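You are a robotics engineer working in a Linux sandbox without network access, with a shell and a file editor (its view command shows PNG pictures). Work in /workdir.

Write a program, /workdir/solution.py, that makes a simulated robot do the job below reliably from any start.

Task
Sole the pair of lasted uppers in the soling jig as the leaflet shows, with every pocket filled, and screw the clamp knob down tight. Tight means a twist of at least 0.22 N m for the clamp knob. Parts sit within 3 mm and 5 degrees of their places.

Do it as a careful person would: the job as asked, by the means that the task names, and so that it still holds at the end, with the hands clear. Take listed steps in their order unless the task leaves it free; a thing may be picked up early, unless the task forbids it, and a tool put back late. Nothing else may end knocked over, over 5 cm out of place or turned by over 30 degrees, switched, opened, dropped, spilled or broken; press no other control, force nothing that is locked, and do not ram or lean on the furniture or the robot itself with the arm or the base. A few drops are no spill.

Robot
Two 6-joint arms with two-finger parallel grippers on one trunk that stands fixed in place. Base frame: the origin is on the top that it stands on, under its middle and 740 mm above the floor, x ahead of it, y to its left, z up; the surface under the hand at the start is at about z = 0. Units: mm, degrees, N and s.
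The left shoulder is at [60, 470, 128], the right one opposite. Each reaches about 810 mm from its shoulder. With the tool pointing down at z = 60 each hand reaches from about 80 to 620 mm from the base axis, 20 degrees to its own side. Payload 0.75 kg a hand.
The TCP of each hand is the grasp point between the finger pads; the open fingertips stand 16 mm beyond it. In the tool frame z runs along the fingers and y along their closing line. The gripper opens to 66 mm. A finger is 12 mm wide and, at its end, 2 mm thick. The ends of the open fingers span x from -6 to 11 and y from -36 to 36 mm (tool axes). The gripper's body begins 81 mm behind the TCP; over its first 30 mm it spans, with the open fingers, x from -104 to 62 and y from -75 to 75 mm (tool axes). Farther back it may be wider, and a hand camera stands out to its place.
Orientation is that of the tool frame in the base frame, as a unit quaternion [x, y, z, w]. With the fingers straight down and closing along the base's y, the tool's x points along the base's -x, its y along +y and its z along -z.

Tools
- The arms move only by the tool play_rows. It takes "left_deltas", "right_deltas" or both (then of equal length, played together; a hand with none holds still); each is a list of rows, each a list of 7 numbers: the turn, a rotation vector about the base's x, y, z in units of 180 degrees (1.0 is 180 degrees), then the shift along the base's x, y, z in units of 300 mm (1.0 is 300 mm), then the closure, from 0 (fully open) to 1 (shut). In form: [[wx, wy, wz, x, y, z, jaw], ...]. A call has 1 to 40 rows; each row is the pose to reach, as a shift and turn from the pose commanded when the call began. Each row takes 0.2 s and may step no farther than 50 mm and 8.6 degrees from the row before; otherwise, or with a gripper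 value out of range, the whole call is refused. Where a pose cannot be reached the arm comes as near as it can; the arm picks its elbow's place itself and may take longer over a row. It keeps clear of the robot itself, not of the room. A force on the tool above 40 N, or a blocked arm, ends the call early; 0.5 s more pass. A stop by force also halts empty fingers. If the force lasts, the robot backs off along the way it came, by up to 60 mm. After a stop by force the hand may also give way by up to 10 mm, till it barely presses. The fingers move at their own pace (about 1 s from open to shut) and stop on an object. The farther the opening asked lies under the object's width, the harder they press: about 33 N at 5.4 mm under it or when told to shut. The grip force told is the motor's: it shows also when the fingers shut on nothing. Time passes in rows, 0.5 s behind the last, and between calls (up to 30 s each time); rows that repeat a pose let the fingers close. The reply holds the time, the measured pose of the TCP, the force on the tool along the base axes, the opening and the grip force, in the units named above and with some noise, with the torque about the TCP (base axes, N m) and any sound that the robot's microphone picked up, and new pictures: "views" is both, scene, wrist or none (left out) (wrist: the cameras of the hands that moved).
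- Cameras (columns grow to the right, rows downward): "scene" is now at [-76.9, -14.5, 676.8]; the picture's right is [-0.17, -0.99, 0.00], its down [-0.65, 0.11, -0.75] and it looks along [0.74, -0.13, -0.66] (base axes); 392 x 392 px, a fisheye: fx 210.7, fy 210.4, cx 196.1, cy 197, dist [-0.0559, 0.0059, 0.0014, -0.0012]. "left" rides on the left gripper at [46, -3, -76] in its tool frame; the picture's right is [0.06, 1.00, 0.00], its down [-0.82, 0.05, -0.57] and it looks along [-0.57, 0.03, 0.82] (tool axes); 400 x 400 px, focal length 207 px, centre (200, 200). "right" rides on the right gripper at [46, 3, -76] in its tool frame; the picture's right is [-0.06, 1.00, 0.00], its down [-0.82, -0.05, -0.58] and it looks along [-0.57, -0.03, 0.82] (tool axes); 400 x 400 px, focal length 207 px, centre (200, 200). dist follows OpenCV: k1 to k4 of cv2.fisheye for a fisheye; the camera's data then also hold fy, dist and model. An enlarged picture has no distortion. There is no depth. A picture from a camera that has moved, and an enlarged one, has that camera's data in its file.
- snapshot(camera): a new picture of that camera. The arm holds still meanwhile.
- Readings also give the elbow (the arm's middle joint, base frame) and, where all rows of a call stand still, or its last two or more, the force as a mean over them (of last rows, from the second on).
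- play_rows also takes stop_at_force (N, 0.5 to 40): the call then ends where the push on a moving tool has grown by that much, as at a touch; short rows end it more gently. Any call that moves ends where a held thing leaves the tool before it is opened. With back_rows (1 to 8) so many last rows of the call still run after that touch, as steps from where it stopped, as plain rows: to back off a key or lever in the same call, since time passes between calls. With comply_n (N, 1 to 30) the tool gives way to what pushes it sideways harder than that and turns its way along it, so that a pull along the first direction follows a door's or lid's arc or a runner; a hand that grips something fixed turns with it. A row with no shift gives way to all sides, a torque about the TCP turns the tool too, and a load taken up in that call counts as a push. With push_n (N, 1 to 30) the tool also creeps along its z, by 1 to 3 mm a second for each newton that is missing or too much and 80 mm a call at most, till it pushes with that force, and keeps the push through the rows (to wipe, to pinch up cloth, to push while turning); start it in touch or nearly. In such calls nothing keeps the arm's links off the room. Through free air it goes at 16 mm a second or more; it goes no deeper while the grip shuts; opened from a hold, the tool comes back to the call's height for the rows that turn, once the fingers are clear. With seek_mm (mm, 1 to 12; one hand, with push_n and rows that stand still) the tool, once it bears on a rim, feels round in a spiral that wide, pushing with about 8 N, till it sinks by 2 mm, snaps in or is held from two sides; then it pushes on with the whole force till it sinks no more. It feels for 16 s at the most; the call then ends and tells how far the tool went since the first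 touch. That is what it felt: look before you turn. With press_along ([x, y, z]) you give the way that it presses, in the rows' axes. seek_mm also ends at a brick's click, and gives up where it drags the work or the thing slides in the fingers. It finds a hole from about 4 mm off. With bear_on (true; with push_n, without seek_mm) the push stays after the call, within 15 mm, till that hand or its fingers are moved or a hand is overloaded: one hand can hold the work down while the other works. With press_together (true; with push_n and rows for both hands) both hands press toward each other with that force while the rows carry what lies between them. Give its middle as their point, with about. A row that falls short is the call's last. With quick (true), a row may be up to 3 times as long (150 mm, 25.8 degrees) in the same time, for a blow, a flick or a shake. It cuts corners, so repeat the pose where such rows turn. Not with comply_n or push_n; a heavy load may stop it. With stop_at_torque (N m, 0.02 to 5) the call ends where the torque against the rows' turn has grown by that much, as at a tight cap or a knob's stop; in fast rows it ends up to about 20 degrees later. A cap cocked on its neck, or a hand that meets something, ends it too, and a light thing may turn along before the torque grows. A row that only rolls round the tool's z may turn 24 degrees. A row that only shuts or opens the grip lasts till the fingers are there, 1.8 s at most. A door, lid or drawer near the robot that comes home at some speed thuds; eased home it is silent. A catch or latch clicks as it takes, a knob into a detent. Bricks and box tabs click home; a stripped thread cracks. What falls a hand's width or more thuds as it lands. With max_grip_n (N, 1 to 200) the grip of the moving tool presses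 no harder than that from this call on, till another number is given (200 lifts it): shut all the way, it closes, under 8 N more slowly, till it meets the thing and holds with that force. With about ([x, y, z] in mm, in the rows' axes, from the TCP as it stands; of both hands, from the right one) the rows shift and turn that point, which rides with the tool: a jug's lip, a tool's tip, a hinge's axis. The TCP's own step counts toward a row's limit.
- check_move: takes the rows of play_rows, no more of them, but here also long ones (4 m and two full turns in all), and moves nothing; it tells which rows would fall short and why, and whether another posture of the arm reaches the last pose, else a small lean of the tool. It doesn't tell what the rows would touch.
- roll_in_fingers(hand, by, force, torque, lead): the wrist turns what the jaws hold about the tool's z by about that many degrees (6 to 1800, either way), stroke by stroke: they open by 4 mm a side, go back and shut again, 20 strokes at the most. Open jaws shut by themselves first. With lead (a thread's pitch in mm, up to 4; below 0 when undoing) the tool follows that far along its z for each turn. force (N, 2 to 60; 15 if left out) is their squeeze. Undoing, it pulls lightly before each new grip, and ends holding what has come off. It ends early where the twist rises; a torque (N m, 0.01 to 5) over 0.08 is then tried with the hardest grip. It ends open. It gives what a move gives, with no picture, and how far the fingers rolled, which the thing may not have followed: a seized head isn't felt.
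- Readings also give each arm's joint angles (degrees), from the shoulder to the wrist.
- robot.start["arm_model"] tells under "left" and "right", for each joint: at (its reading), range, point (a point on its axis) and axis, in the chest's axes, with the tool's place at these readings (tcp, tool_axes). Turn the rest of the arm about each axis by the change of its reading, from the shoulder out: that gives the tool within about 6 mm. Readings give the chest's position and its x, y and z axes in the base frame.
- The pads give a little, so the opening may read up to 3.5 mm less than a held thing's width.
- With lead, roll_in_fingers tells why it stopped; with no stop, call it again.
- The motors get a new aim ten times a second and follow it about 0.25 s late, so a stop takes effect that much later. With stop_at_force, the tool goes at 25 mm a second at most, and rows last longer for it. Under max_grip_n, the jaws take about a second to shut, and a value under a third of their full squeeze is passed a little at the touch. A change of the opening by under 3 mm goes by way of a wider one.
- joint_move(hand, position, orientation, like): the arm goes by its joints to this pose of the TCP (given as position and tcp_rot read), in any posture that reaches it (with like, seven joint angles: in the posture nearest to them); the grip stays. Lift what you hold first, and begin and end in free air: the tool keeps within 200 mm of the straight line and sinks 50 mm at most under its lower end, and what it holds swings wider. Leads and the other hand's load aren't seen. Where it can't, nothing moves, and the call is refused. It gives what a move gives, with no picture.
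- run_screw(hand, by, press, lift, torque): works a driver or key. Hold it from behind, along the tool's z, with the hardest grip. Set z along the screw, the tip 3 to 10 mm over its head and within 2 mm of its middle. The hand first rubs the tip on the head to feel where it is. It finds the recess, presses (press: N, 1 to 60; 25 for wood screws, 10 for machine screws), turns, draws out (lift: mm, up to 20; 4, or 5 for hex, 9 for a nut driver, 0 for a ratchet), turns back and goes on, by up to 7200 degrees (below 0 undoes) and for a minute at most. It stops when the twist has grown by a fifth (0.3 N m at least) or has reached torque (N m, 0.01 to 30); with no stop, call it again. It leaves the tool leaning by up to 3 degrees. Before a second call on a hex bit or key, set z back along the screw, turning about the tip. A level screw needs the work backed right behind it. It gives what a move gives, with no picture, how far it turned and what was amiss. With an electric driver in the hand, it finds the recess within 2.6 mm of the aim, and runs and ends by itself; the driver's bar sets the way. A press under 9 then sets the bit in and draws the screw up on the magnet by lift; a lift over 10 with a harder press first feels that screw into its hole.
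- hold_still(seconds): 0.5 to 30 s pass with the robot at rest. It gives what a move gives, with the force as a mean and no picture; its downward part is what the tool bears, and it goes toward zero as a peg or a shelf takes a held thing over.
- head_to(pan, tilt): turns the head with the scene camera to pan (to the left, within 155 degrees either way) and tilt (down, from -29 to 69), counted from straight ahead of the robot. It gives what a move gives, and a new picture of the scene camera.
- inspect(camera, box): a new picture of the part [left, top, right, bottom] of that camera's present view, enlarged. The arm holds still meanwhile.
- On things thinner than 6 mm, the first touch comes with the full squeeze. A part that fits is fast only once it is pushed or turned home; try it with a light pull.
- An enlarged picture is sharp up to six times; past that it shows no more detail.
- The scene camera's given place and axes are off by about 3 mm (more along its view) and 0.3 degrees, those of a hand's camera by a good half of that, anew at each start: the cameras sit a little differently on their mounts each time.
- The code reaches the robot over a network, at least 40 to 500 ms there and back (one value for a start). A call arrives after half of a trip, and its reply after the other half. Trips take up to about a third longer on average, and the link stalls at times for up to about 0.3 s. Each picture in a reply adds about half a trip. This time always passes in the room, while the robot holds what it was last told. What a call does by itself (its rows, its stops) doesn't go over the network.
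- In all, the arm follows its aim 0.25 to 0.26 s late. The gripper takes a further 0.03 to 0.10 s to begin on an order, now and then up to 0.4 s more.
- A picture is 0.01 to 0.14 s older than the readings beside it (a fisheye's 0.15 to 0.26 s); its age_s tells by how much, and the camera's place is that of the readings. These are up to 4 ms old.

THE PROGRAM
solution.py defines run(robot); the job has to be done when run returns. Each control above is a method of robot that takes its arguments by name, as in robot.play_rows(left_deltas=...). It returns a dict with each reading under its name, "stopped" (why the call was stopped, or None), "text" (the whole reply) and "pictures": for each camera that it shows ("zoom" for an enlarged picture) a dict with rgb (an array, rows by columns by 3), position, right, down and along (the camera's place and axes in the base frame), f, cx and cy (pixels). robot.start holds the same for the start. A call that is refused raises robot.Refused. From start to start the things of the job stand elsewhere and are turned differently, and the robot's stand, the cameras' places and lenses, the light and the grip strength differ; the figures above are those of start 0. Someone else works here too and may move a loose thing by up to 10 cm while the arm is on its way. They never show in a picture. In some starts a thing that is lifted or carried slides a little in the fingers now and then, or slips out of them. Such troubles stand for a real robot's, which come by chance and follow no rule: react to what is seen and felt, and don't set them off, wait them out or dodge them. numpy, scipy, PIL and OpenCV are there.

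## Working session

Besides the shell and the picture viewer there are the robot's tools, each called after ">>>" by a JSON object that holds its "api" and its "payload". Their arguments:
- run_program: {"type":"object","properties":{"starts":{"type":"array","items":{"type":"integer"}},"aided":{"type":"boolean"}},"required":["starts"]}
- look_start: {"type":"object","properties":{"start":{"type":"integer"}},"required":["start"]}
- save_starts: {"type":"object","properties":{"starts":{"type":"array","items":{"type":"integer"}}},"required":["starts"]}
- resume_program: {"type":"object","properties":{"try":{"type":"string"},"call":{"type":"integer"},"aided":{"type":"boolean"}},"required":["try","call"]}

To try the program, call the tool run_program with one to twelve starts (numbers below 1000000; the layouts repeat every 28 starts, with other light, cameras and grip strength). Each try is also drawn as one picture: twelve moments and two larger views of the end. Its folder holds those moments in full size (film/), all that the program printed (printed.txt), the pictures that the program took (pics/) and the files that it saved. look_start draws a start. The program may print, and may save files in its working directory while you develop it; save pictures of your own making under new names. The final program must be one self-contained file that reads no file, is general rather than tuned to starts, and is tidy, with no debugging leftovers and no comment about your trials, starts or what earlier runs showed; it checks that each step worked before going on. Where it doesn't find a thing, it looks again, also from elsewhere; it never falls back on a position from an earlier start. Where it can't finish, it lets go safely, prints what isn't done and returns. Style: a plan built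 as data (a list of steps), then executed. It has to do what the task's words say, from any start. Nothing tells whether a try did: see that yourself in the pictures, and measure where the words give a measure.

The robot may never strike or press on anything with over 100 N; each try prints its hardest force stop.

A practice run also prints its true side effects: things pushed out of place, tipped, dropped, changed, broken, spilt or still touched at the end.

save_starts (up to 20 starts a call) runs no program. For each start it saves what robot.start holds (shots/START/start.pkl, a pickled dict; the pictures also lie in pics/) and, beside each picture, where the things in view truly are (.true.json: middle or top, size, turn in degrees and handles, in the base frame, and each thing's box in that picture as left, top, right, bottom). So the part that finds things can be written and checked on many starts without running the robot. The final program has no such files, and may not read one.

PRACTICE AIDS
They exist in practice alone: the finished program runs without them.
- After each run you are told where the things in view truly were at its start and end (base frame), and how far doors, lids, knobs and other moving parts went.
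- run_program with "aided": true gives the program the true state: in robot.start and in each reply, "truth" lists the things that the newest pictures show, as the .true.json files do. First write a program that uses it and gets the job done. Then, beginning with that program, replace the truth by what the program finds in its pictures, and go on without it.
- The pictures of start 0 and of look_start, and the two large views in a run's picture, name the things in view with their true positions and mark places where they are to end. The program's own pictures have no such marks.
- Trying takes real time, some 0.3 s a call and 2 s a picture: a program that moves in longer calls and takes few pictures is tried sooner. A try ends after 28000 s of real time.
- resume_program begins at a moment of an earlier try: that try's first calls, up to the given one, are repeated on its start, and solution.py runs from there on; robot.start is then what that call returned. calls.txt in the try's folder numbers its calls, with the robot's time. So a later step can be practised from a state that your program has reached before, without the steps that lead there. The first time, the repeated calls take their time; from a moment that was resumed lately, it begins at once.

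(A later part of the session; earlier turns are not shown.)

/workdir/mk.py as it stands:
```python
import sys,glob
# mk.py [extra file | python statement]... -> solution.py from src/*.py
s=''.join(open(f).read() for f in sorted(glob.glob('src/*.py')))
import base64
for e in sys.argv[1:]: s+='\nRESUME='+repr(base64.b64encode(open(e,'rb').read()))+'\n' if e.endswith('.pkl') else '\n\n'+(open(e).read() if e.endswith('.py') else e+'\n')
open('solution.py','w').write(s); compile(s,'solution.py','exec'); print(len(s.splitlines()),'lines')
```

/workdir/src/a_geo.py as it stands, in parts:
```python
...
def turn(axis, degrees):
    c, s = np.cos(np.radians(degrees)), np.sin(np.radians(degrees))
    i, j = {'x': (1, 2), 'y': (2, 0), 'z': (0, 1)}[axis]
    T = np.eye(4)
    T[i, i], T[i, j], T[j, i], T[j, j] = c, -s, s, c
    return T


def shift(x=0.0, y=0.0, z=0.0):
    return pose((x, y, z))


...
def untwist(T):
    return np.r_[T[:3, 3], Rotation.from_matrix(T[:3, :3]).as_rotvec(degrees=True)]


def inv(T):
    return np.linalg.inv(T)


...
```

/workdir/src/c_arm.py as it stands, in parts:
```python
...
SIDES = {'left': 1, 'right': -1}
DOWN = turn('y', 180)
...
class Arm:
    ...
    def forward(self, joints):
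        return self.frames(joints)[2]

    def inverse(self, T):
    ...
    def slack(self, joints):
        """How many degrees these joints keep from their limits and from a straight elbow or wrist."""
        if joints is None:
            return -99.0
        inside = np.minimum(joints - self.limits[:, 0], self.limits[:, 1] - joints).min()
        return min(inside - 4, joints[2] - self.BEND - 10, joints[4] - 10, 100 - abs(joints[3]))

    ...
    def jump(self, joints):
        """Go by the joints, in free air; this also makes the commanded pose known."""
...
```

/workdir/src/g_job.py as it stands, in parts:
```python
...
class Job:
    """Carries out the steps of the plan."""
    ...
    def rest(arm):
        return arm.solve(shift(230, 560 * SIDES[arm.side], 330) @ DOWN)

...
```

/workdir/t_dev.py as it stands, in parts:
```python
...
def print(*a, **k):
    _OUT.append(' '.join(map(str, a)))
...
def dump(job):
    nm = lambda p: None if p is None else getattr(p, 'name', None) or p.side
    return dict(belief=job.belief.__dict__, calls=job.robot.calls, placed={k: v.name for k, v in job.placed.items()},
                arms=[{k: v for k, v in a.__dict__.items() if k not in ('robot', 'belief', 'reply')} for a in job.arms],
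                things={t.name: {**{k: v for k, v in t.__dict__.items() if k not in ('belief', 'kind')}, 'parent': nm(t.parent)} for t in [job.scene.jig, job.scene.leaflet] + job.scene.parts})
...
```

```bash
cd /workdir; cat src/d_shapes.py; cat src/a_geo.py
```

```text
# ---------------------------------------------------------------- the hand, the jig and the parts

def look_of(*rgb):
    """The colour weighting that is blind to every shade of this colour, and rises toward grey."""
    colour = unit(np.array(rgb, float))
    look = 1 - colour.sum() * colour
    return tuple(look / np.abs(look).max())


def tint_of(*rgb):
    """The colour weighting that is blind to every grey, and rises away from this colour."""
    look = np.mean(rgb) - np.array(rgb, float)
    return tuple(look / np.abs(look).max())


DARK, BRIGHT = (1 / 3, 1 / 3, 1 / 3), (-1 / 3, -1 / 3, -1 / 3)
BLUE, TEAL, GREEN, MAGENTA = (50, 95, 190), (50, 185, 145), (50, 145, 70), (165, 82, 115)
YELLOW, ORANGE, RED, PINK = (215, 180, 45), (230, 125, 40), (185, 52, 42), (215, 135, 130)

FINGERTIP = np.array([[8.4, 0.0, 17.7], [-1.3, 0.0, 16.3]])
FINGER_EDGE = np.array([[14.04, 14.82, -12], [8.41, 0.48, 17.67], [-1.23, -0.07, 16.27], [-21.52, 5.53, -40]])
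FINGER_BLADE = np.vstack([FINGERTIP, FINGERTIP + [0, 2, 0], [[-26, 6, -52], [-26, 26, -52], [18, 4, -37], [18, 24, -37]]])
FINGER_ROOT = np.array([[x, y, z] for x, z in ((18, -37), (27, -43), (29, -54), (18, -80), (-26, -52), (-22, -80))
                        for y in (4.5, 27)])
FINGERS = {side: Shape(2.0).line((FINGER_EDGE * [1, side, 1])[::side], DARK, closed=False)
           .solid(np.maximum(FINGER_BLADE, [-99, 2.9, -99]) * [1, side, 1]).solid(FINGER_ROOT * [1, side, 1]) for side in (-1, 1)}
FINGER_SKIN = np.vstack([skin(FINGER_BLADE, 2.5), skin(FINGER_ROOT, 6)])
BODY_SKIN = np.vstack([skin(prism(outline, low, high), 7) for outline, low, high in (
    (rectangle(46, 152), -105, -71), (rectangle(42, 24, 43), -100, -63),
    (rectangle(84, 46, -63), -140, -90), (circle(38, 8), -235, -105))])


def hand_points(gap):
    """Points on the hand, in the tool frame."""
    finger = FINGER_SKIN + [0, gap / 2, 0]
    return np.vstack([finger, finger * [1, -1, 1], BODY_SKIN])


Grip = namedtuple('Grip', 'x y yaw width tips cost')
ROUGH = 3.4  # a grip that costs this much or more only serves to move a part about the table
Colour = namedtuple('Colour', 'hue saturation brightness relief', defaults=[0])


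class Kind:
    """One sort of thing, in its own frame with z = 0 at its underside.

    shapes, sunk: what the cameras see of it, free and in its place.  blocks: (outline, height), the room that it takes.
    grips: where the fingertips may close on it.  turns: the turns about z that leave it the same.
    colour and patch: the tint, relative to the table's, and the (outline, height) that it is found by.
    """

    def __init__(self, name, shapes, blocks, grips=(), turns=(0,), colour=None, patch=None):
        self.name, self.shapes, self.blocks, self.grips, self.turns = name, shapes, blocks, grips, turns
        self.colour, self.patch, self.sunk = colour, patch or blocks[0], shapes
        self.middle = np.r_[(self.patch[0].min(0) + self.patch[0].max(0)) / 2, 0]
        self.height = max(height for _, height in blocks)
        self.length = np.ptp(blocks[0][0], axis=0).max()
        if grips:
            self.skin, self.feet = skin(prism(blocks[0][0], 0, 3), 7), skin(prism(grown(blocks[0][0], -3), 0, 0.1), 4)


ANY_TURN, HALF_TURN = tuple(range(0, 360, 15)), (0, 180)

PLATE_TOP = 12.0
STUD_X, STUD_RADIUS, STUD_TOP = -41.4, 3.8, 151.7
HEEL_ARC = np.array([[-59.6, 86.0], [-66.8, 83.5], [-75.2, 78.0], [-80.9, 69.5], [-82.0, 62.2],
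                     [-80.8, 54.8], [-76.1, 47.2], [-67.9, 41.4], [-59.8, 38.2]])
TOE_ARC = np.array([[58.6, 26.8], [68.4, 29.1], [77.0, 33.8], [83.0, 40.3], [86.2, 47.8], [86.7, 55.4],
                    [85.9, 62.2], [82.3, 69.7], [75.5, 77.0], [69.1, 81.3], [61.2, 85.4]])
LETTERS = {'left': [[10.9, 69.5], [-10.7, 69.4], [-11.1, 53.2], [-7.3, 53.4], [-7.3, 65.1], [10.9, 65.1]],
           'right': [[9.2, -54.2], [-9.0, -54.1], [-9.3, -57.9], [-2.1, -57.9], [-2.7, -62.8], [-9.0, -66.8], [-10.5, -72.5],
                     [-2.0, -66.5], [1.0, -69.5], [4.6, -70.3], [7.8, -68.7], [9.6, -64.5]]}
LEFT_SOLE = np.array([
    [-77.0, -6.7], [-73.0, -11.8], [-66.3, -16.5], [-54.7, -19.9], [-43.0, -22.2], [-30.2, -23.6], [-16.4, -25.1],
    [-2.4, -26.6], [11.6, -28.0], [25.6, -29.2], [38.9, -30.0], [48.6, -30.1], [58.8, -29.0], [66.8, -26.0],
    [72.9, -21.9], [76.7, -17.0], [78.5, -11.6], [78.7, -5.1], [77.1, 1.5], [73.0, 7.4], [65.2, 13.6], [54.2, 19.2],
    [42.6, 23.4], [30.7, 26.8], [20.5, 28.1], [11.2, 27.8], [-1.9, 26.5], [-15.8, 25.0], [-29.6, 23.5], [-42.0, 22.0],
    [-53.2, 19.7], [-64.9, 16.7], [-72.7, 11.8], [-76.7, 6.9], [-78.3, 2.2], [-78.3, -1.9]])
SOLE_WIDTHS = ((-25, 48.5), (-12, 50.9), (0, 53.3), (12, 55.7))
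OUTSOLE_FLOOR, MIDSOLE_BED, POCKET_DEPTH = 3.0, 17.0, 10.0
ROUND_POCKETS, LIGHT_POCKET, SHANK_POCKET = ((-53.1, -0.1), (40.15, 7.95), (40.15, -13.95)), (-27.45, -0.1), (5.0, -0.1)
NECK, NECK_TOP, CAP_SEAT = (-43.7, -1.05), 81.7, 75.0
UPPER_LINES = ([[-16.7, 17.3, 44.4], [-13.4, 13.2, 49.2], [-9.0, 7.8, 54.7], [-7.2, -0.2, 57.0],
                [-8.4, -8.4, 55.2], [-11.8, -13.3, 51.1], [-15.4, -17.9, 46.8]],
               [[-1.1, -18.4, 41.7], [2.4, -13.7, 45.6], [5.0, -8.3, 48.9], [5.9, -0.3, 50.4],
                [4.7, 7.4, 48.6], [0.3, 15.8, 43.0], [-4.1, 18.1, 39.6]],
               [[50.1, -25.1, 11.6], [61.6, -21.5, 13.8], [68.8, -15.8, 14.7], [71.1, -8.6, 14.6],
                [69.6, -0.7, 14.0], [63.2, 5.8, 14.5], [52.6, 13.0, 13.1]])
BAR_SEAT, THREAD_START = 125.0, 145.0


def jig_kind():
    arcs, plate, stud = Shape(), Shape(-1.0), Shape()
    outline = rectangle(207.7, 248.1)
    blocks = [(outline, PLATE_TOP), (circle(STUD_RADIUS + 1, 12, STUD_X), STUD_TOP + 2)]
    for middle in (HEEL_ARC, TOE_ARC, mirrored(HEEL_ARC), mirrored(TOE_ARC)):
        along = unit(np.gradient(middle, axis=0))
        out = np.c_[along[:, 1], -along[:, 0]]
        blocks.append((np.vstack([middle + 4.2 * out, (middle - 4.2 * out)[::-1]]), PLATE_TOP + 6))
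        for k in range(len(middle) - 1):
            m, n = middle[k:k + 2], out[k:k + 2]
            arcs.piece(np.vstack([prism(m + 4.16 * n, PLATE_TOP, PLATE_TOP + 5.86), prism(m - 4.16 * n, PLATE_TOP, PLATE_TOP + 4.16),
                                  at_height(m - 2.46 * n, PLATE_TOP + 5.86)]), look_of(*BLUE), group='arcs')
    plate.line(at_height(outline, PLATE_TOP), DARK, True, 0.5).solid(prism(outline, -5, PLATE_TOP))
    for x, y in rectangle(188, 228):
        plate.piece(prism(circle(4.83, 6, x, y), PLATE_TOP, PLATE_TOP + 1.5), DARK)
    for letter in LETTERS.values():
        plate.line(at_height(letter, PLATE_TOP), DARK)
    rod = prism(circle(STUD_RADIUS, 16, STUD_X), PLATE_TOP, STUD_TOP)
    return Kind('jig', [arcs, plate, stud.piece(rod, DARK, True).solid(rod)], blocks)


def leaflet_kind(lean=0.53):
    """The leaflet leans back from its lower edge, whose middle is its origin."""
    corners = np.array([[262 * lean, 210, 264], [0, 210, 2], [0, -210, 2], [262 * lean, -210, 264]])
    sheet = Shape().line(corners, BRIGHT, closed=False).solid(np.vstack([corners, corners + [20, 0, 0]]))
    steps = [(rectangle(196 - z * lean, 424, 97 + z * lean / 2), z + 10) for z in range(0, 260, 10)]
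    return Kind('leaflet', [sheet], steps)


def sided(side, points):
    return np.array(points, float) if side == 'left' else mirrored(points)


def sole_grips(extra, tips, rim, floor):
    """Across the whole sole or, where there is no room beside it, on its rim."""
    across = [Grip(x, 0, yaw, width + extra, tips, abs(x) / 25) for x, width in SOLE_WIDTHS for yaw in HALF_TURN]
    edge = (dict(SOLE_WIDTHS)[0] + extra - rim) / 2
    return across + [Grip(0, sign * edge, yaw + 5.5 * sign, rim, floor + 0.8, 9) for sign in (-1, 1) for yaw in HALF_TURN]


def sole_edge(side, margin, z):
    return at_height(sided(side, grown(LEFT_SOLE, margin)), z)


def outsole_kind(side):
    outline, inner = (sole_edge(side, margin, 0)[:, :2] for margin in (1.4, -1.58))
    letter = np.array(LETTERS[side])
    letter = 0.47 * (letter - (letter.min(0) + letter.max(0)) / 2) - [2.3, 0.4]
    shape = Shape(0.5).piece(np.vstack([sole_edge(side, 2.0, 3.0), sole_edge(side, 1.38, 8.6)]), look_of(*MAGENTA), weight=0.6)
    shape.piece(np.vstack([sole_edge(side, 1.38, 3.0), sole_edge(side, 1.3, 8.9)]), tint_of(*MAGENTA), weight=0.6)
    shape.line(at_height(inner, 7.0), DARK, weight=0.3).line(at_height(letter, 3.95), BRIGHT, weight=2).solid(prism(outline, -1.5, 7))
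    return Kind(side + ' outsole', [shape], [(outline, OUTSOLE_FLOOR), (band(outline, inner), 9)], sole_grips(2.8, 2.5, 2.9, OUTSOLE_FLOOR),
                colour=Colour(28, 0.22, (-1.6, 0.2)), patch=(outline, 6))


def midsole_kind(side):
    outline, inner = (sole_edge(side, margin, 0)[:, :2] for margin in (0.9, -2.66))
    shape = Shape(-0.3)
    for pocket in [circle(9.5, 20, *centre) for centre in ROUND_POCKETS] + [rectangle(18.9, 26.8, *LIGHT_POCKET),
                                                                            rectangle(35.0, 15.3, *SHANK_POCKET)]:
        shape.line(at_height(sided(side, pocket), 17.3), DARK)
    shape.line(at_height(inner, 21.2), DARK, weight=0.3).line(sole_edge(side, -0.5, 23.9), BRIGHT, weight=0.4)
    shape.solid(prism(outline, -1, MIDSOLE_BED - 1.2))
    return Kind(side + ' midsole', [shape], [(outline, MIDSOLE_BED), (band(outline, inner), 23)], sole_grips(2.6, 13, 3.5, MIDSOLE_BED),
                colour=Colour(None, 0.3, (-0.9, 2.0), 0.04), patch=(outline, 18))


def upper_kind(side):
    centre = np.multiply(NECK, [1, SIDES[side]])
    base, neck = sided(side, grown(LEFT_SOLE, -4)), oval(38.8, 18.6, 2.71) + centre
    peg = np.vstack([prism(neck, 50, NECK_TOP - 1.5), at_height(grown(neck, -1.5), NECK_TOP)])
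    ring, angle = oval(49.9, 25.3, 2.28, -1.0, 16) + centre, np.arange(16) * np.pi / 8
    rise = 55.2 + 1.8 * np.cos(angle) + 5.4 * np.cos(2 * angle) - 0.4 * np.cos(3 * angle)
    collar = np.vstack([np.c_[grown(ring, 3.1 * c), rise + 3.1 * s] for c, s in circle(1.0, 12)[[-2, -1, 0, 1, 2, 3]]])
    *strap, toe = (sided(side, line) for line in UPPER_LINES)
    bulk = np.vstack([prism(base, 1, 10), toe, collar, *strap, [[-73, 0, 30], [-62, 14, 30], [-62, -14, 30]]])
    top = Shape(1).piece(peg, look_of(*TEAL), group='neck').piece(np.c_[grown(ring, -2.3), rise], tint_of(*TEAL), group='neck', weight=0.3).solid(peg)
    body = Shape(1).piece(collar, tint_of(*PINK), weight=0.5).line(toe, DARK, closed=False).solid(bulk - [0, 0, 4])
    body.piece(prism(base, 1, 8), DARK, True, 'body', 0.5).piece(bulk, DARK, group='body', weight=0)
    for edge in strap:
        body.line(edge, BRIGHT, closed=False)
    blocks = [(base, 24), (oval(120, 48, 3, -16), 42), (oval(84, 38, 3, -34), 58), (grown(ring, 3), 64), (neck, NECK_TOP)]
    return Kind('lasted ' + side + ' upper', [top, body], blocks, [Grip(*centre, yaw, 18.5, 67, 0) for yaw in HALF_TURN],
                colour=Colour(-173, 0.5, (-1.6, 0.4)), patch=(grown(neck, 3), 75))


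def block_kind(name, outline, height, bevel, rgb, colour, turns, tips, hole=0.0):
    """A part that is one bevelled prism, held across its middle."""
    body = bevelled(outline, height, bevel)
    shape = Shape(0.3).piece(body, look_of(*rgb) if rgb else DARK).solid(body)
    if rgb:
        shape.piece(body, tint_of(*rgb), weight=0.5)
    if hole:
        shape.line(at_height(circle(hole), height - 0.5), DARK)
    length, width = np.ptp(outline, axis=0)
    grips = [Grip(0, 0, 0, width, tips, 0)]
    if length > FULL_GAP:
        grips += [Grip(x, 0, 0, width, tips, ROUGH + abs(x) / 25) for x in (-50, -25, 25, 50)]
    elif turns == HALF_TURN:
        grips.append(Grip(0, 0, 90, length, tips, 0 if length < 40 else ROUGH))
    kind = Kind(name, [shape], [(outline, height)], grips, turns, colour)
    if height == POCKET_DEPTH:
        kind.sunk = [Shape().line(at_height(grown(outline, -bevel / 4), height - bevel / 2), look_of(*rgb))]
    return kind


JIG, LEAFLET = jig_kind(), leaflet_kind()
OUTSOLE, MIDSOLE, UPPER = ({side: make(side) for side in SIDES} for make in (outsole_kind, midsole_kind, upper_kind))
SHANK = block_kind('arch shank', rectangle(33.8, 13.9), 10, 0.45, BLUE, Colour(124, 0.45, (-2, 0.3)), HALF_TURN, 5)
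LIGHT = block_kind('heel light', rectangle(17.8, 25.7), 10, 0.7, GREEN, Colour(-143, 0.35, (-2, 0.3)), HALF_TURN, 5)
PAD = block_kind('cushion pad', circle(8.93), 10, 1.0, ORANGE, Colour(-57, 0.45, (-1.5, 0.4)), ANY_TURN, 5)
CAP = block_kind('press cap', oval(48.6, 28.3, 2.67), 18, 1.0, RED, Colour(-5, 0.5, (-2, 0.2)), HALF_TURN, 5)
BAR = block_kind('press bar', rectangle(155.5, 27.6), 12, 0.3, YELLOW, Colour(-84, 0.55, (-1.2, 0.6)), HALF_TURN, 2.5, 4.7)
KNOB = block_kind('clamp knob', circle(18), 18, 1.0, None, Colour(None, 0.4, (-4, -0.55)), ANY_TURN, 5, 4.4)
from collections import namedtuple
from functools import cache
from itertools import cycle, islice, product

import cv2
import numpy as np
from scipy.optimize import linprog
from scipy.spatial import ConvexHull
from scipy.spatial.transform import Rotation


# ---------------------------------------------------------------- geometry (mm; poses are 4 x 4)

def pose(p=(0, 0, 0), R=None):
    T = np.eye(4)
    T[:3, 3] = p
    if R is not None:
        T[:3, :3] = R
    return T


def turn(axis, degrees):
    c, s = np.cos(np.radians(degrees)), np.sin(np.radians(degrees))
    i, j = {'x': (1, 2), 'y': (2, 0), 'z': (0, 1)}[axis]
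    T = np.eye(4)
    T[i, i], T[i, j], T[j, i], T[j, j] = c, -s, s, c
    return T


def shift(x=0.0, y=0.0, z=0.0):
    return pose((x, y, z))


def flat(x, y, z, yaw):
    return shift(x, y, z) @ turn('z', yaw)


def twist(v):
    """The pose of a shift (mm) and a rotation vector (degrees)."""
    return pose(v[:3], cv2.Rodrigues(np.radians(np.asarray(v[3:6], float)))[0])


def untwist(T):
    return np.r_[T[:3, 3], Rotation.from_matrix(T[:3, :3]).as_rotvec(degrees=True)]


def inv(T):
    return np.linalg.inv(T)


def carry(T, points):
    return np.asarray(points, float) @ T[:3, :3].T + T[:3, 3]


def yaw_of(T):
    return np.degrees(np.arctan2(T[1, 0], T[0, 0]))


def levelled(T):
    return flat(*T[:2, 3], 0, yaw_of(T))


def tilt_of(T):
    return np.degrees(np.arccos(np.clip(T[2, 2], -1, 1)))


def wrap(degrees, period=360.0):
    return (degrees + period / 2) % period - period / 2


def norm(v):
    return np.linalg.norm(v, axis=-1)


def unit(v):
    return v / (norm(v)[..., None] + 1e-12)


def circle(radius, count=24, x=0.0, y=0.0):
    a = np.arange(count) * 2 * np.pi / count
    return np.c_[x + radius * np.cos(a), y + radius * np.sin(a)]


def rectangle(length, width, x=0.0, y=0.0):
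    return np.array([[1, -1], [1, 1], [-1, 1], [-1, -1]]) * [length / 2, width / 2] + [x, y]


def at_height(outline, z):
    return np.c_[outline, np.full(len(outline), float(z))]


def prism(outline, low, high):
    return np.vstack([at_height(outline, low), at_height(outline, high)])


def grown(outline, by):
    """A closed anticlockwise outline, moved outward."""
    along = unit(np.roll(outline, -1, 0) - outline)
    out = np.c_[along[:, 1], -along[:, 0]]
    mitre = out + np.roll(out, 1, 0)
    return outline + by * mitre / np.sum(mitre * out, 1)[:, None]


def oval(length, width, squareness, x=0.0, count=24):
    c = circle(1.0, count)
    return np.sign(c) * np.abs(c) ** (2 / squareness) * [length / 2, width / 2] + [x, 0]


def mirrored(points):
    """The same outline or line on the other side of the x axis, running the same way round."""
    points = np.array(points, float)[::-1]
    points[:, 1] *= -1
    return points


def band(outer, inner):
    return np.vstack([outer, outer[:1], inner[:1], inner[::-1]])


def bevelled(outline, height, bevel):
    return np.vstack([prism(outline, bevel, height - bevel), prism(grown(outline, -bevel), 0, height)])


def skin(corners, spacing):
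    """Points all over the convex hull of these corners."""
    points = []
    for a, b, c in corners[ConvexHull(corners, qhull_options='QJ').simplices]:
        n = int(max(norm(b - a), norm(c - a), norm(c - b)) / spacing) + 1
        points += [a + (b - a) * i / n + (c - a) * j / n for i in range(n + 1) for j in range(n + 1 - i)]
    _, first = np.unique(np.round(np.array(points) / spacing), axis=0, return_index=True)
    return np.vstack([corners, np.array(points)[first]])
```

```bash
cd /workdir; for s in 10 13; do echo == $s; grep -n -i -B12 -m1 "steps farther" runs/024_start$s/out.txt | cut -c1-220; done; ls runs/024_start10 | grep -v '^L'; cat src/b_fit.py | sed -n 1,310p
```

```text
== 10
96-  gap 8.2 -> 8.0 0.0N z 67.3 F [ 2.33  4.08 -4.04]
97-  found: missing [] raised []
98-== right arch shank call 164 t 344
99-  choice arch shank 5 [ 105. -356.] right cost 4.7 w 14 lean 12 
100-  L54 rch shank 5:0.90/48 sur 0.8 arm [-0.2  0.   0. ] own [ 0.2  0.4  0.  -0.   0.   0. ]
101-  L55 rch shank 5:0.92/56 sur 0.4 arm [ 0.  -0.1  0. ] own [ 0.1 -0.1  0.  -0.   0.  -0. ]
102-  gap 0.0 -> 0.0 16.2N z 105.4 F [-0.23  0.94  5.5 ]
103-right arch shank: the fingers did not close on the arch shank
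104-  gap 8.0 -> 8.1 0.2N z 105.5 F [-0.38  1.78  1.08]
105-  found: missing ['press bar 18'] raised []
106-  found: missing ['press bar 18'] raised []
107-  L56 search
108:right arch shank: row 1 steps farther than a row can; nothing moved
== 13
61-left midsole: the fingers did not close on the left midsole
62-  gap 8.0 -> 7.9 0.1N z 91.2 F [ 0.61 -0.46  3.72]
63-  found: missing [] raised []
64-== left midsole call 114 t 294
65-  choice left midsole 2 [148. 327.] left cost 3.5 w 56 lean 0 
66-  L36 t midsole 2:0.85/45 sur 0.9 arm [-0.4  0.1 -0. ] own [-1.8 -2.1 -0.   0.  -0.  -0. ]
67-  L37 t midsole 2:0.82/48 sur 0.4 arm [-0.3  0.1 -0.2] own [-0.6 -0.1  0.   0.  -0.   0.2]
68-left midsole: the pose is out of reach
69-  found: missing [] raised []
70-== left midsole call 128 t 333
71-  choice left midsole 2 [148. 328.] left cost 3.5 w 56 lean 0 
72-  L38 t midsole 2:0.85/61 sur 0.8 arm [-0.5  0.2 -0.3] own [-1.7 -1.3  0.   0.  -0.   0.2]
73:left midsole: row 6 steps farther than a row can; nothing moved
calls.txt
film
film.png
log.pkl
out.txt
pics
printed.txt
solution.py


# ---------------------------------------------------------------- fitting shapes to the edges in pictures

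class Shape:
    """Corner points, with the convex pieces, marked lines and solids that are made of them.

    A look is a colour weighting that rises from the inside of an edge to its outside.
    """

    def __init__(self, margin=1.5):
        self.margin = margin
        self.points = np.zeros((0, 3))
        self.pieces, self.lines, self.solids = [], [], []

    def _keep(self, points):
        first = len(self.points)
        self.points = np.vstack([self.points, points])
        return np.arange(first, len(self.points))

    def piece(self, points, look, either=False, group=None, weight=1.0):
        """A convex piece whose silhouette shows; the pieces of a group have one silhouette."""
        self.pieces.append((self._keep(points), look, either, group, weight))
        return self

    def line(self, points, look, either=False, weight=1.0, closed=True):
        """An edge that runs anticlockwise round its inside; a closed one shows only from above."""
        index = self._keep(points)
        self.lines.append((np.r_[index, index[0]] if closed else index, look, either, weight))
        return self

    def solid(self, points):
        """A convex body that hides what lies behind it."""
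        self.solids.append(np.unique(ConvexHull(points).equations.round(4), axis=0))
        return self


class View:
    """A picture without distortion, and its camera's pose as given."""

    def __init__(self, picture):
        self.rgb = picture['rgb'].astype(np.float32)
        self.f = float(picture['f'])
        self.centre = np.array([picture['cx'], picture['cy']], float) - 0.5
        axes = np.array([picture['right'], picture['down'], picture['along']]).T
        self.given = pose(picture['position'], Rotation.from_matrix(axes).as_matrix())
        self.size = np.array(self.rgb.shape[1::-1])

    def pixels(self, points):
        return self.centre + self.f * points[:, :2] / np.maximum(points[:, 2:], 1.0)

    def rays(self, pixels):
        return np.c_[(np.atleast_2d(pixels) - self.centre) / self.f, np.ones(len(np.atleast_2d(pixels)))]

    def colours(self, pixels):
        maps = pixels.astype(np.float32).reshape(len(pixels), -1, 2)
        found = cv2.remap(self.rgb, maps, None, cv2.INTER_LINEAR, borderMode=cv2.BORDER_REPLICATE)
        return found.reshape(*pixels.shape[:-1], 3)


def hidden(points, shape, T, margin):
    """Which points (camera frame) lie behind the solids of a shape at T."""
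    back = inv(T)
    eye, ends = back[:3, 3], carry(back, points)
    result = np.zeros(len(points), bool)
    for planes in shape.solids:
        start = planes[:, :3] @ eye + planes[:, 3] - margin
        rate = (ends - eye) @ planes[:, :3].T
        meet = -start / np.where(np.abs(rate) < 1e-9, 1e-9, rate)
        enter = np.where(rate < 0, meet, 0).max(1)
        leave = np.where(rate >= 0, meet, 1).min(1)
        result |= np.maximum(enter, 0) < np.minimum(leave, 1)
    return result


class Edges:
    """Sample points on the edges that a shape at T (camera frame) shows in a view."""

    def __init__(self, view, shape, T, covers, spacing=4.0):
        seen = carry(T, shape.points)
        flat_points = view.pixels(seen)
        spans, unions = [], {}
        for index, look, either, group, weight in shape.pieces:
            if seen[index, 2].min() < 12:
                continue
            ring = index[cv2.convexHull(flat_points[index].astype(np.float32), returnPoints=False).ravel()]
            if weight:
                spans.append((np.r_[ring, ring[0]], 1.0, look, either, group, weight))
            if group:
                mask = unions.setdefault(group, np.zeros(view.size[::-1], np.uint8))
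                cv2.fillConvexPoly(mask, np.round(flat_points[ring] * 16).astype(np.int32), 1, shift=4)
        eye_height = inv(T)[2, 3]
        for index, look, either, weight in shape.lines:
            if index[0] != index[-1] or eye_height > shape.points[index, 2].max():
                spans.append((index, -1.0, look, either, None, weight))
        parts = [self._sample(view, seen, flat_points, span, unions, spacing) for span in spans]
        table = np.vstack(parts) if parts else np.zeros((0, 12))
        first, second, share = table[:, 0].astype(int), table[:, 1].astype(int), table[:, 2:3]
        points = seen[first] * (1 - share) + seen[second] * share
        keep = np.ones(len(table), bool)
        for other, where, margin in covers:
            keep &= ~hidden(points, other, where, margin)
        table = table[keep]
        self.first, self.second, self.share = first[keep], second[keep], share[keep]
        self.pixels, self.normals, self.looks = table[:, 3:5], table[:, 5:7], table[:, 7:10]
        self.either, self.weights = table[:, 10] > 0, table[:, 11]
        self.view, self.points = view, self.among(shape.points)

    @staticmethod
    def _sample(view, seen, flat_points, span, unions, spacing):
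        ring, side, look, either, group, weight = span
        a, b = ring[:-1], ring[1:]
        ahead = (seen[a, 2] > 12) & (seen[b, 2] > 12)
        a, b = a[ahead], b[ahead]
        step = flat_points[b] - flat_points[a]
        lengths = norm(step)
        ends = np.cumsum(lengths)
        if not len(ends) or ends[-1] < 2 * spacing:
            return np.zeros((0, 12))
        marks = np.arange(spacing / 2, ends[-1], spacing)
        k = np.searchsorted(ends, marks)
        t = 1 - (ends[k] - marks) / np.maximum(lengths[k], 1e-9)
        pixels = flat_points[a[k]] + t[:, None] * step[k]
        normals = side * unit(np.c_[step[k, 1], -step[k, 0]])
        share = t * seen[a[k], 2] / (t * seen[a[k], 2] + (1 - t) * seen[b[k], 2])
        table = np.c_[a[k], b[k], share, pixels, normals, np.tile([*look, either, weight], (len(k), 1))]
        table = table[np.all((pixels > 3) & (pixels < view.size - 4), 1)]
        if group:
            beyond = np.round(table[:, 3:5] + 2.0 * table[:, 5:7]).astype(int)
            table = table[unions[group][beyond[:, 1], beyond[:, 0]] == 0]
        return table

    def __len__(self):
        return len(self.pixels)

    def among(self, points):
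        return points[self.first] * (1 - self.share) + points[self.second] * self.share

    def offsets(self, T, points=None):
        """How far the samples have moved outward, in pixels, if the shape is at T."""
        moved = self.view.pixels(carry(T, self.points if points is None else points))
        return np.sum((moved - self.pixels) * self.normals, 1)

    def scan(self, reach):
        """Find the candidate edges along each sample's normal: their offsets and strengths."""
        steps = np.arange(-reach - 2, reach + 3.0)
        across = np.c_[-self.normals[:, 1], self.normals[:, 0]]
        grid = self.pixels[:, None] + steps[:, None] * self.normals[:, None]
        colours = sum(self.view.colours(grid + side * across[:, None]) for side in (-1, 0, 1)) / 3
        value = np.einsum('nsc,nc->ns', colours, self.looks)
        slope = value[:, 2:] - value[:, :-2]
        slope = np.where(self.either[:, None], np.abs(slope), slope)
        left, mid, right = slope[:, :-2], slope[:, 1:-1], slope[:, 2:]
        peak = (mid > left) & (mid >= right)
        self.found = steps[2:-2] + np.where(peak, (right - left) / np.maximum(4 * mid - 2 * left - 2 * right, 1e-6), 0)
        level = colours.max(2)
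        contrast = mid / (np.maximum(level[:, 4:], level[:, :-4]) + 30)
        self.strength = np.where(peak, np.clip((contrast - 0.02) / 0.12, 0, 1) + 0.3 * np.clip(contrast, 0, 1), 0)

    def choose(self, offsets, spread):
        """The likeliest candidate for each sample, and how much it counts."""
        score = self.strength * np.exp(-0.5 * ((self.found - offsets[:, None]) / spread) ** 2)
        best = score.argmax(1)
        rows = np.arange(len(best))
        return self.found[rows, best], np.minimum(score[rows, best], 1.0)

    def vote(self, reach):
        """The shift of the whole pattern within the picture that meets the most edges, and its score."""
        pad = reach + 2
        smooth = cv2.GaussianBlur(self.view.rgb, (0, 0), 1.3)
        level = cv2.dilate(smooth.max(2), np.ones((5, 5), np.uint8))[..., None] + 30
        slopes = [np.pad(np.gradient(smooth, axis=a) / level, ((pad, pad), (pad, pad), (0, 0))) for a in (1, 0)]
        total = np.zeros((2 * reach + 1,) * 2)
        for (u, v), n, look, either in zip(np.round(self.pixels).astype(int) + pad, self.normals, self.looks, self.either):
            window = np.s_[v - reach:v + reach + 1, u - reach:u + reach + 1]
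            slope = (n[0] * slopes[0][window] + n[1] * slopes[1][window]) @ look
            total += np.tanh((np.abs(slope) * 0.6 if either else np.maximum(slope, 0)) / 0.05)
        v, u = np.unravel_index(total.argmax(), total.shape)
        return np.array([u - reach, v - reach], float), total.max() / max(len(self), 1)


def edges_in(layout, spacing=4.0):
    """The edges of every tracked shape. A layout lists (view, shape, pose in the camera frame, tracked)."""
    return [Edges(view, shape, T, [(s, W, s.margin) for v, s, W, _ in layout if v is view and s is not shape], spacing)
            for view, shape, T, tracked in layout if tracked]


def tracked_poses(layout):
    return [T for _, _, T, tracked in layout if tracked]


def linearise(layout_of, x, edges):
    """The change of each sample's pixel position with the unknowns."""
    def pixels(values):
        return np.vstack([e.view.pixels(carry(T, e.points)) for e, T in zip(edges, tracked_poses(layout_of(values)))])
    base = pixels(x)
    return np.stack([(pixels(x + step) - base) / 0.01 for step in 0.01 * np.eye(len(x))], 2)


def coarse_fit(layout_of, x, information, reach):
    """Move the unknowns so that the first tracked shape lies where its pattern fits best."""
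    edges = edges_in(layout_of(x), 6.0)[:1]
    if len(edges[0]) < 6:
        return x, 0.0
    offset, score = edges[0].vote(reach)
    J = linearise(layout_of, x, edges).reshape(-1, len(x))
    weight = 10.0 / len(edges[0])
    wanted = np.tile(offset, len(edges[0]))
    return x + np.linalg.solve(weight * J.T @ J + information, weight * J.T @ wanted), score


class Fit:
    """The unknowns that lay the tracked shapes on their edges, given a prior round zero."""

    NOISE = 1.0

    def __init__(self, layout_of, x, information, reaches=(8, 4, 2)):
        for reach in reaches:
            edges = edges_in(layout_of(x))
            J = np.einsum('nk,nkj->nj', np.vstack([e.normals for e in edges]), linearise(layout_of, x, edges))
            cuts = np.cumsum([len(e) for e in edges])[:-1]
            trust = np.concatenate([e.weights for e in edges]) / self.NOISE ** 2
            step = np.zeros(len(x))
            for e in edges:
                if len(e):
                    e.scan(reach + 1)
            for spread in np.geomspace(reach * 0.6, max(0.7, reach * 0.2), 6):
                picks = [e.choose(o, spread) if len(e) else (o, o) for e, o in zip(edges, np.split(J @ step, cuts))]
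                found, weight = (np.concatenate(column) for column in zip(*picks))
                weighted = J.T * (weight * trust / max(1.0, spread))
                step = np.linalg.solve(weighted @ J + information, weighted @ found - information @ x)
            x = x + step
        self.x, self.edges, self.picks = x, edges, picks
        self.evidence = weighted @ J
        self.covariance = np.linalg.inv(self.evidence + information)
        self.counts = [len(e) for e in edges]
        self.scores = [float(np.average(w, weights=e.weights)) if len(e) else 0.0 for e, (_, w) in zip(edges, picks)]
        self.merit = np.dot(self.scores, self.counts) / max(sum(self.counts), 1)


def prior(*deviations):
    return np.diag(1.0 / np.square(np.concatenate([np.atleast_1d(d) for d in deviations]).astype(float)))


class Belief:
    """Named groups of unknowns with one joint Gaussian estimate."""

    def __init__(self):
        self.mean, self.covariance, self.index = np.zeros(0), np.zeros((0, 0)), {}

    def __getitem__(self, name):
        return self.mean[self.index[name]]

    def reset(self, name, deviations):
        if name not in self.index:
            self.index[name] = np.arange(len(self.mean), len(self.mean) + len(deviations))
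            self.mean = np.pad(self.mean, (0, len(deviations)))
            self.covariance = np.pad(self.covariance, (0, len(deviations)))
        self.fade(name, 0.0, deviations)

    def fade(self, name, kept, deviations):
        """Let a group forget what it knew, down to the kept share."""
        i = self.index[name]
        self.mean[i] *= kept
        self.covariance[i] *= kept
        self.covariance[:, i] *= kept
        self.covariance[i, i] += (1 - kept ** 2) * np.square(deviations)

    def loosen(self, name, deviations):
        i = self.index[name]
        self.covariance[i, i] += np.square(deviations)

    def deviation(self, name):
        return np.sqrt(np.diag(self.covariance)[self.index[name]])

    def fit(self, names, layout_from, reaches=(8, 4, 2), search=0, guesses=({},)):
        """Fit these groups to pictures; layout_from takes their values. The belief stays as it is.

        Each guess maps (group, place) to a first offset; the best of the fits that begin there is given.
        """
        index = np.concatenate([self.index[n] for n in names])
        known = {n: self.mean[i] for n, i in self.index.items()}
        cuts = np.cumsum([len(self.index[n]) for n in names])[:-1]
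        information = np.linalg.inv(self.covariance[np.ix_(index, index)])

        def values(x):
            return {**known, **dict(zip(names, np.split(self.mean[index] + x, cuts)))}

        def layout_of(x):
            return layout_from(values(x))

        def fit_from(guess):
            x = np.zeros(len(index))
            for (name, place), offset in guess.items():
                x[index == self.index[name][place]] = offset
            if search:
                x, _ = coarse_fit(layout_of, x, information, search)
            fit = Fit(layout_of, x, information, reaches)
            fit.index, fit.information, fit.values = index, information, values(fit.x)
            fit.surprise = float(np.sqrt(fit.x @ information @ fit.x))
            return fit

        return max(map(fit_from, guesses), key=lambda fit: fit.merit - fit.surprise / 100)

    def accept(self, fit):
        gain = self.covariance[:, fit.index] @ fit.information
        self.mean = self.mean + gain @ fit.x
        change = self.covariance[np.ix_(fit.index, fit.index)] - fit.covariance
        self.covariance = self.covariance - gain @ change @ gain.T
        self.covariance = (self.covariance + self.covariance.T) / 2
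```

```bash
cd /workdir; sed -n 40,80p runs/024_start13/out.txt | cut -c1-200; sed -n 95,140p runs/024_start13/calls.txt | cut -c1-260; echo; sed -n 160,200p runs/024_start10/calls.txt | cut -c1-260
```

```text
  L24 t outsole 1:0.69/335 sur 1.0 arm [-0.1  0.1 -0. ] own [-0.   0.1  0.3  0.3 -0.1  0.1]
  L25 t outsole 1:0.77/309 sur 0.9 arm [-0.2  0.2  0.1] own [ 0.1 -0.1 -0.1 -0.5 -0.2  0. ]
  examined right outsole 1 [ 555.5 -375.3    0. ] 113 tilt 0.0 [1.   1.   0.1  0.05 0.05 1.  ]
  choice right outsole 1 [ 556. -375.] right cost 4.4 w 58 lean 6 
  L26 t outsole 1:0.71/343 sur 0.4 arm [0.  0.1 0. ] own [-0.3  0.2 -0.   0.  -0.   0. ]
  L27 t outsole 1:0.71/343 sur 0.4 arm [0.  0.1 0. ] own [-0.3  0.2 -0.   0.  -0.   0. ]
  L28 t outsole 1:0.71/343 sur 0.4 arm [0.  0.1 0. ] own [-0.3  0.2 -0.   0.  -0.   0. ]
  L29 t outsole 1:0.75/431 sur 0.8 arm [-0.  -0.1 -0.2] own [-0.  -0.1 -0.  -0.  -0.  -0.1]
  gap 0.0 -> 57.9 33.0N z 21.2 F [3.17 0.64 6.18]
  L30 t outsole 1:0.80/461 jig:0.85/91 sur 2.0 arm [ 0.2  0.1 -0.1] own [-0.3  0.   0.3 -1.  -0.   0.1]
  L31 t outsole 1:0.77/461 jig:0.82/121 sur 2.1 arm [ 0.   0.3 -0.3] own [ 0.1  0.  -0.2  0.3 -0.  -0. ]
  L32 t outsole 1:0.73/462 jig:0.80/161 sur 2.2 arm [ 0.1  0.1 -0.3] own [-0.   0.   0.   0.3 -0.1 -0. ]
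   miss [ 0.5  0.4  0.4  0.4  0.2 -0.2] proud 0.8 stop 0.0 [ 0.3  1.3 12.1]
  gap 63.5 -> 63.8 0.1N z 32.5 F [1.3  1.55 4.76]
  L33 t outsole 1:0.74/293 sur 3.6 arm [ 0.4 -0.8 -0.9] own [-0.3  0.2 -0.4 -0.   0.4 -0.1]
   rests [-0.3  0.2 -0.4 -0.   0.4 -0.1] 0.2
== left midsole call 93 t 251
  choice left midsole 2 [147. 327.] left cost 3.5 w 56 lean 0 
  L34 t midsole 2:0.91/346 sur 1.9 arm [-0.9 -0.   1.3] own [-4.3 -2.5  0.   0.  -0.   0.1]
  L35 t midsole 2:0.80/403 sur 1.7 arm [ 0.2 -0.  -0.6] own [-0.4 -0.1 -0.1 -0.  -0.   0.1]
  gap 0.0 -> 0.0 23.9N z 91.5 F [-0.06 -0.75  5.39]
left midsole: the fingers did not close on the left midsole
  gap 8.0 -> 7.9 0.1N z 91.2 F [ 0.61 -0.46  3.72]
  found: missing [] raised []
== left midsole call 114 t 294
  choice left midsole 2 [148. 327.] left cost 3.5 w 56 lean 0 
  L36 t midsole 2:0.85/45 sur 0.9 arm [-0.4  0.1 -0. ] own [-1.8 -2.1 -0.   0.  -0.  -0. ]
  L37 t midsole 2:0.82/48 sur 0.4 arm [-0.3  0.1 -0.2] own [-0.6 -0.1  0.   0.  -0.   0.2]
left midsole: the pose is out of reach
  found: missing [] raised []
== left midsole call 128 t 333
  choice left midsole 2 [148. 328.] left cost 3.5 w 56 lean 0 
  L38 t midsole 2:0.85/61 sur 0.8 arm [-0.5  0.2 -0.3] own [-1.7 -1.3  0.   0.  -0.   0.2]
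left midsole: row 6 steps farther than a row can; nothing moved
left midsole: row 6 steps farther than a row can; nothing moved
left midsole: row 6 steps farther than a row can; nothing moved
left midsole: row 6 steps farther than a row can; nothing moved
Not done: left midsole, right midsole, left arch shank, right arch shank, left heel light, right heel light, left heel pad, left outer pad, left inner pad, right heel pad, right outer pad, right inner
clearing the hands: row 6 steps farther than a row can; nothing moved
clearing the hands: row 6 steps farther than a row can; nothing moved
clearing the hands: row 6 steps farther than a row can; nothing moved
95 264.2 s play_rows
96 264.6 s snapshot
97 266.3 s play_rows
98 266.7 s snapshot
99 269.1 s play_rows
100 271.4 s play_rows
101 273.7 s play_rows
102 277.2 s play_rows
103 281.0 s play_rows
104 282.9 s play_rows
105 284.1 s play_rows
106 286.2 s play_rows
107 292.1 s play_rows
108 293.6 s head_to
109 294.1 s inspect
110 294.7 s inspect
111 295.3 s inspect
112 295.9 s inspect
113 296.5 s inspect
114 297.1 s inspect
115 317.1 s play_rows
116 326.0 s play_rows
117 328.1 s play_rows
118 328.5 s snapshot
119 329.9 s play_rows
120 330.3 s snapshot
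121 331.9 s play_rows
122 333.4 s head_to
123 333.9 s inspect
124 334.5 s inspect
125 335.1 s inspect
126 335.7 s inspect
127 336.3 s inspect
128 336.9 s inspect
129 354.8 s play_rows
130 355.2 s snapshot

160 343.9 s inspect
161 344.0 s inspect
162 344.2 s inspect
163 344.3 s inspect
164 344.5 s inspect
165 361.2 s play_rows
166 361.3 s snapshot
167 363.5 s play_rows
168 363.6 s snapshot
169 368.1 s play_rows
170 372.4 s play_rows
171 377.0 s play_rows
172 382.2 s play_rows
173 387.4 s play_rows
174 388.7 s play_rows
175 390.5 s play_rows
176 392.5 s play_rows
177 393.6 s play_rows
178 394.7 s head_to
179 394.9 s inspect
180 395.0 s inspect
181 395.1 s inspect
182 395.3 s inspect
183 395.4 s inspect
184 395.5 s inspect
185 410.7 s play_rows
186 418.7 s play_rows
187 419.5 s play_rows
188 419.6 s snapshot
```

```bash
cd /workdir; cat x_tap.py | head -20; cat > x_chk.py <<'EOF'
def _run(robot):
    job = Job(robot); arm = job.arms[0]
    for a in job.arms: a.jump(job.rest(a))
    rng = np.random.default_rng(1); data = []
    start = arm.forward(arm.aim)
    def ask(T):
        row = [*(untwist(T @ inv(start))[3:] / 180), *((T[:3, 3] - start[:3, 3]) / 300), 0]
        try: return robot.check_move(left_deltas=[[float(v) for v in row]])
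        except robot.Refused as e: return {'text': 'REFUSED ' + str(e)}
    for p, yaw in (((147, 327, 20), 0), ((147, 327, 20), 90), ((147, 327, 20), -90), ((105, 356, 20), 0), ((300, 300, 20), 0), ((200, 400, 20), 0), ((100, 60, 20), 0)):
        r = ask(shift(*p) @ turn('z', yaw) @ DOWN); print(p, yaw, {k: v for k, v in r.items() if k != 'pictures'})
EOF
python mk.py t_dev.py x_chk.py
```

```text
import json
REC = []
def hover(self, goal, within=0.3, tries=4):
    joints = self.solve(goal)
    self.heading = np.where(joints - self.solve(shift(z=5) @ goal) < 0, -1.0, 1.0)
    back = 2.7 * self.FRICTION * self.heading
    hist = []
    for _ in range(tries):
        aim = joints - self._lag(joints)
        lifted = np.where([0, 1, 1, 0, 0, 0], aim - back, self.aim)
        self.send([lifted, aim - back, aim - back, aim - 0.3 * back, aim - 0.1 * back, aim])
        self.bias += self.joints - joints
        miss = self.pose()[:3, 3] - goal[:3, 3]
        hist.append([*miss, *(self.joints - joints)])
        if norm(miss[:2]) < within and abs(miss[2]) < 1: break
    return hist
def press(self, start, goal, extra=0.0, dither=0.0):
    path = self.line(goal, 1.0, start)
    down = np.eye(6)[1] * self.heading * np.degrees(extra / norm(goal[:2, 3] - self.shoulder[:2]))
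    aims = [q - self._lag(q) for q in path]
1904 lines
```

>>> {"api": "run_program", "payload": {"starts": [13]}}

```text
start 13: the program ran to its end; ended at 8 s after 9 calls; force stops 0; side effects: none; picture: runs/025_start13/film.png
truly, at the start (base frame, mm): left outsole middle [441.0, 166.0, 5.0], turned -6.0 degrees; left midsole middle [145.0, 333.0, 11.0], turned -150.0 degrees; lasted left upper middle [610.0, 380.0, 41.0], turned 90.0 degrees; cushion pad middle [237.0, 96.0, 5.0], turned 78.0 degrees; cushion pad middle [323.0, 190.0, 5.0], turned -132.0 degrees; heel light middle [550.0, 381.0, 5.0], turned 66.0 degrees; arch shank middle [374.0, 332.0, 5.0], turned 152.0 degrees; press cap middle [220.0, -59.0, 9.0], turned 5.0 degrees; right outsole middle [629.0, -354.0, 5.0], turned 112.0 degrees; right midsole middle [431.0, -285.0, 11.0], turned 2.0 degrees; lasted right upper middle [490.0, -456.0, 41.0], turned 69.0 degrees; cushion pad middle [219.0, -256.0, 5.0], turned -173.0 degrees; cushion pad middle [378.0, -405.0, 5.0], turned -149.0 degrees; cushion pad middle [405.0, -448.0, 5.0], turned 98.0 degrees; arch shank middle [118.0, -181.0, 5.0], turned -113.0 degrees; press cap middle [272.0, -199.0, 9.0], turned -54.0 degrees
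truly, at the end (base frame, mm): left outsole middle [441.0, 166.0, 5.0], turned -6.0 degrees; left midsole middle [145.0, 333.0, 11.0], turned -150.0 degrees; lasted left upper middle [610.0, 380.0, 41.0], turned 90.0 degrees; cushion pad middle [237.0, 96.0, 5.0], turned 78.0 degrees; cushion pad middle [323.0, 190.0, 5.0], turned -132.0 degrees; heel light middle [550.0, 381.0, 5.0], turned 66.0 degrees; arch shank middle [374.0, 332.0, 5.0], turned 152.0 degrees; press cap middle [220.0, -59.0, 9.0], turned 5.0 degrees; right outsole middle [629.0, -354.0, 5.0], turned 112.0 degrees; right midsole middle [431.0, -285.0, 11.0], turned 2.0 degrees; lasted right upper middle [490.0, -456.0, 41.0], turned 69.0 degrees; cushion pad middle [219.0, -256.0, 5.0], turned -173.0 degrees; cushion pad middle [405.0, -448.0, 5.0], turned 98.0 degrees; arch shank middle [118.0, -181.0, 5.0], turned -113.0 degrees; press cap middle [272.0, -199.0, 9.0], turned -54.0 degrees; press bar middle [316.0, -343.0, 6.0], turned -92.0 degrees
 -90 {'stopped': None, 'text': 'every row is in reach', 'every row is in reach': ''}
(row 1: the arm would meet the robot's body; short by 106.0 mm and 0.0 degrees; no clear posture reaches the last pose from here)", 'left hand would fall short': "row 1 (row 1: the arm would meet the robot's body; short by 106.0 mm and 0.0 degrees; no clear posture reaches the last pose from here)"}
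(300, 300, 20) 0 {'stopped': None, 'text': 'every row is in reach', 'every row is in reach': ''}
(200, 400, 20) 0 {'stopped': None, 'text': 'every row is in reach', 'every row is in reach': ''}
(100, 60, 20) 0 {'stopped': None, 'text': 'every row is in reach', 'every row is in reach': ''}
END calls 9 t 5.2 real 8
```

```bash
cd /workdir; cut -c1-330 runs/025_start13/out.txt
```

```text
(147, 327, 20) 0 {'stopped': None, 'text': "left hand would fall short: row 1 (row 1: the arm would meet the robot's body; short by 105.0 mm and 0.0 degrees; no clear posture reaches the last pose from here; it does with the tool turned by [11.0, 11.0, 0.0] degrees about the base axes)", 'left hand would fall short': "row 1 (row
(147, 327, 20) 90 {'stopped': None, 'text': "left hand would fall short: row 1 (row 1: the arm would meet the robot's body; short by 104.0 mm and 23.0 degrees; another posture of the arm reaches the last pose)", 'left hand would fall short': "row 1 (row 1: the arm would meet the robot's body; short by 104.0 mm and 23.0 degrees; 
(147, 327, 20) -90 {'stopped': None, 'text': 'every row is in reach', 'every row is in reach': ''}
(105, 356, 20) 0 {'stopped': None, 'text': "left hand would fall short: row 1 (row 1: the arm would meet the robot's body; short by 106.0 mm and 0.0 degrees; no clear posture reaches the last pose from here)", 'left hand would fall short': "row 1 (row 1: the arm would meet the robot's body; short by 106.0 mm and 0.0 degrees; no 
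(300, 300, 20) 0 {'stopped': None, 'text': 'every row is in reach', 'every row is in reach': ''}
(200, 400, 20) 0 {'stopped': None, 'text': 'every row is in reach', 'every row is in reach': ''}
(100, 60, 20) 0 {'stopped': None, 'text': 'every row is in reach', 'every row is in reach': ''}
END calls 9 t 5.2 real 8
```

```bash
cd /workdir; cat > x_chk.py <<'EOF'
def _run(robot):
    job = Job(robot)
    for a in job.arms: a.jump(job.rest(a))
    rng = np.random.default_rng(int(abs(robot.start['left_position'][0]) * 1000)); data = []
    while len(data) < 450:
        arm = job.arms[rng.integers(2)]; sign = SIDES[arm.side]
        start = arm.forward(arm.aim)
        if rng.random() < 0.75:
            r, b = rng.uniform(95, 230), np.radians(rng.uniform(-110, 30)); p = np.array([60 + r * np.cos(b), sign * (470 + r * np.sin(b))])
        else:
            r, b = rng.uniform(60, 200), np.radians(rng.uniform(-50, 100)); p = np.array([r * np.cos(b), sign * r * np.sin(b)])
        bearing = rng.uniform(0, 360); lean = rng.choice([0, 0, 6, 12, 20, 28])
        T = shift(*p, 15) @ turn('z', bearing) @ turn('y', lean) @ turn('z', rng.uniform(0, 360)) @ DOWN
        q, top = arm.inverse(T), arm.inverse(shift(z=170) @ T)
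        if arm.slack(q) < 0 or arm.slack(top) < -4: continue
        Ts = [arm.forward(arm.aim + (top - arm.aim) * s) for s in np.linspace(0.125, 1, 8)] + [T]
        rows = [[float(v) for v in (*(untwist(W @ inv(start))[3:] / 180), *((W[:3, 3] - start[:3, 3]) / 300), 0)] for W in Ts]
        try: text = robot.check_move(**{arm.side + '_deltas': rows})['text']
        except robot.Refused as e: text = 'REFUSED ' + str(e)
        data.append((arm.side, T, q, text))
    pickle.dump(data, open('chk.pkl', 'wb'))
EOF
python mk.py t_dev.py x_chk.py
```

```text
1914 lines
```

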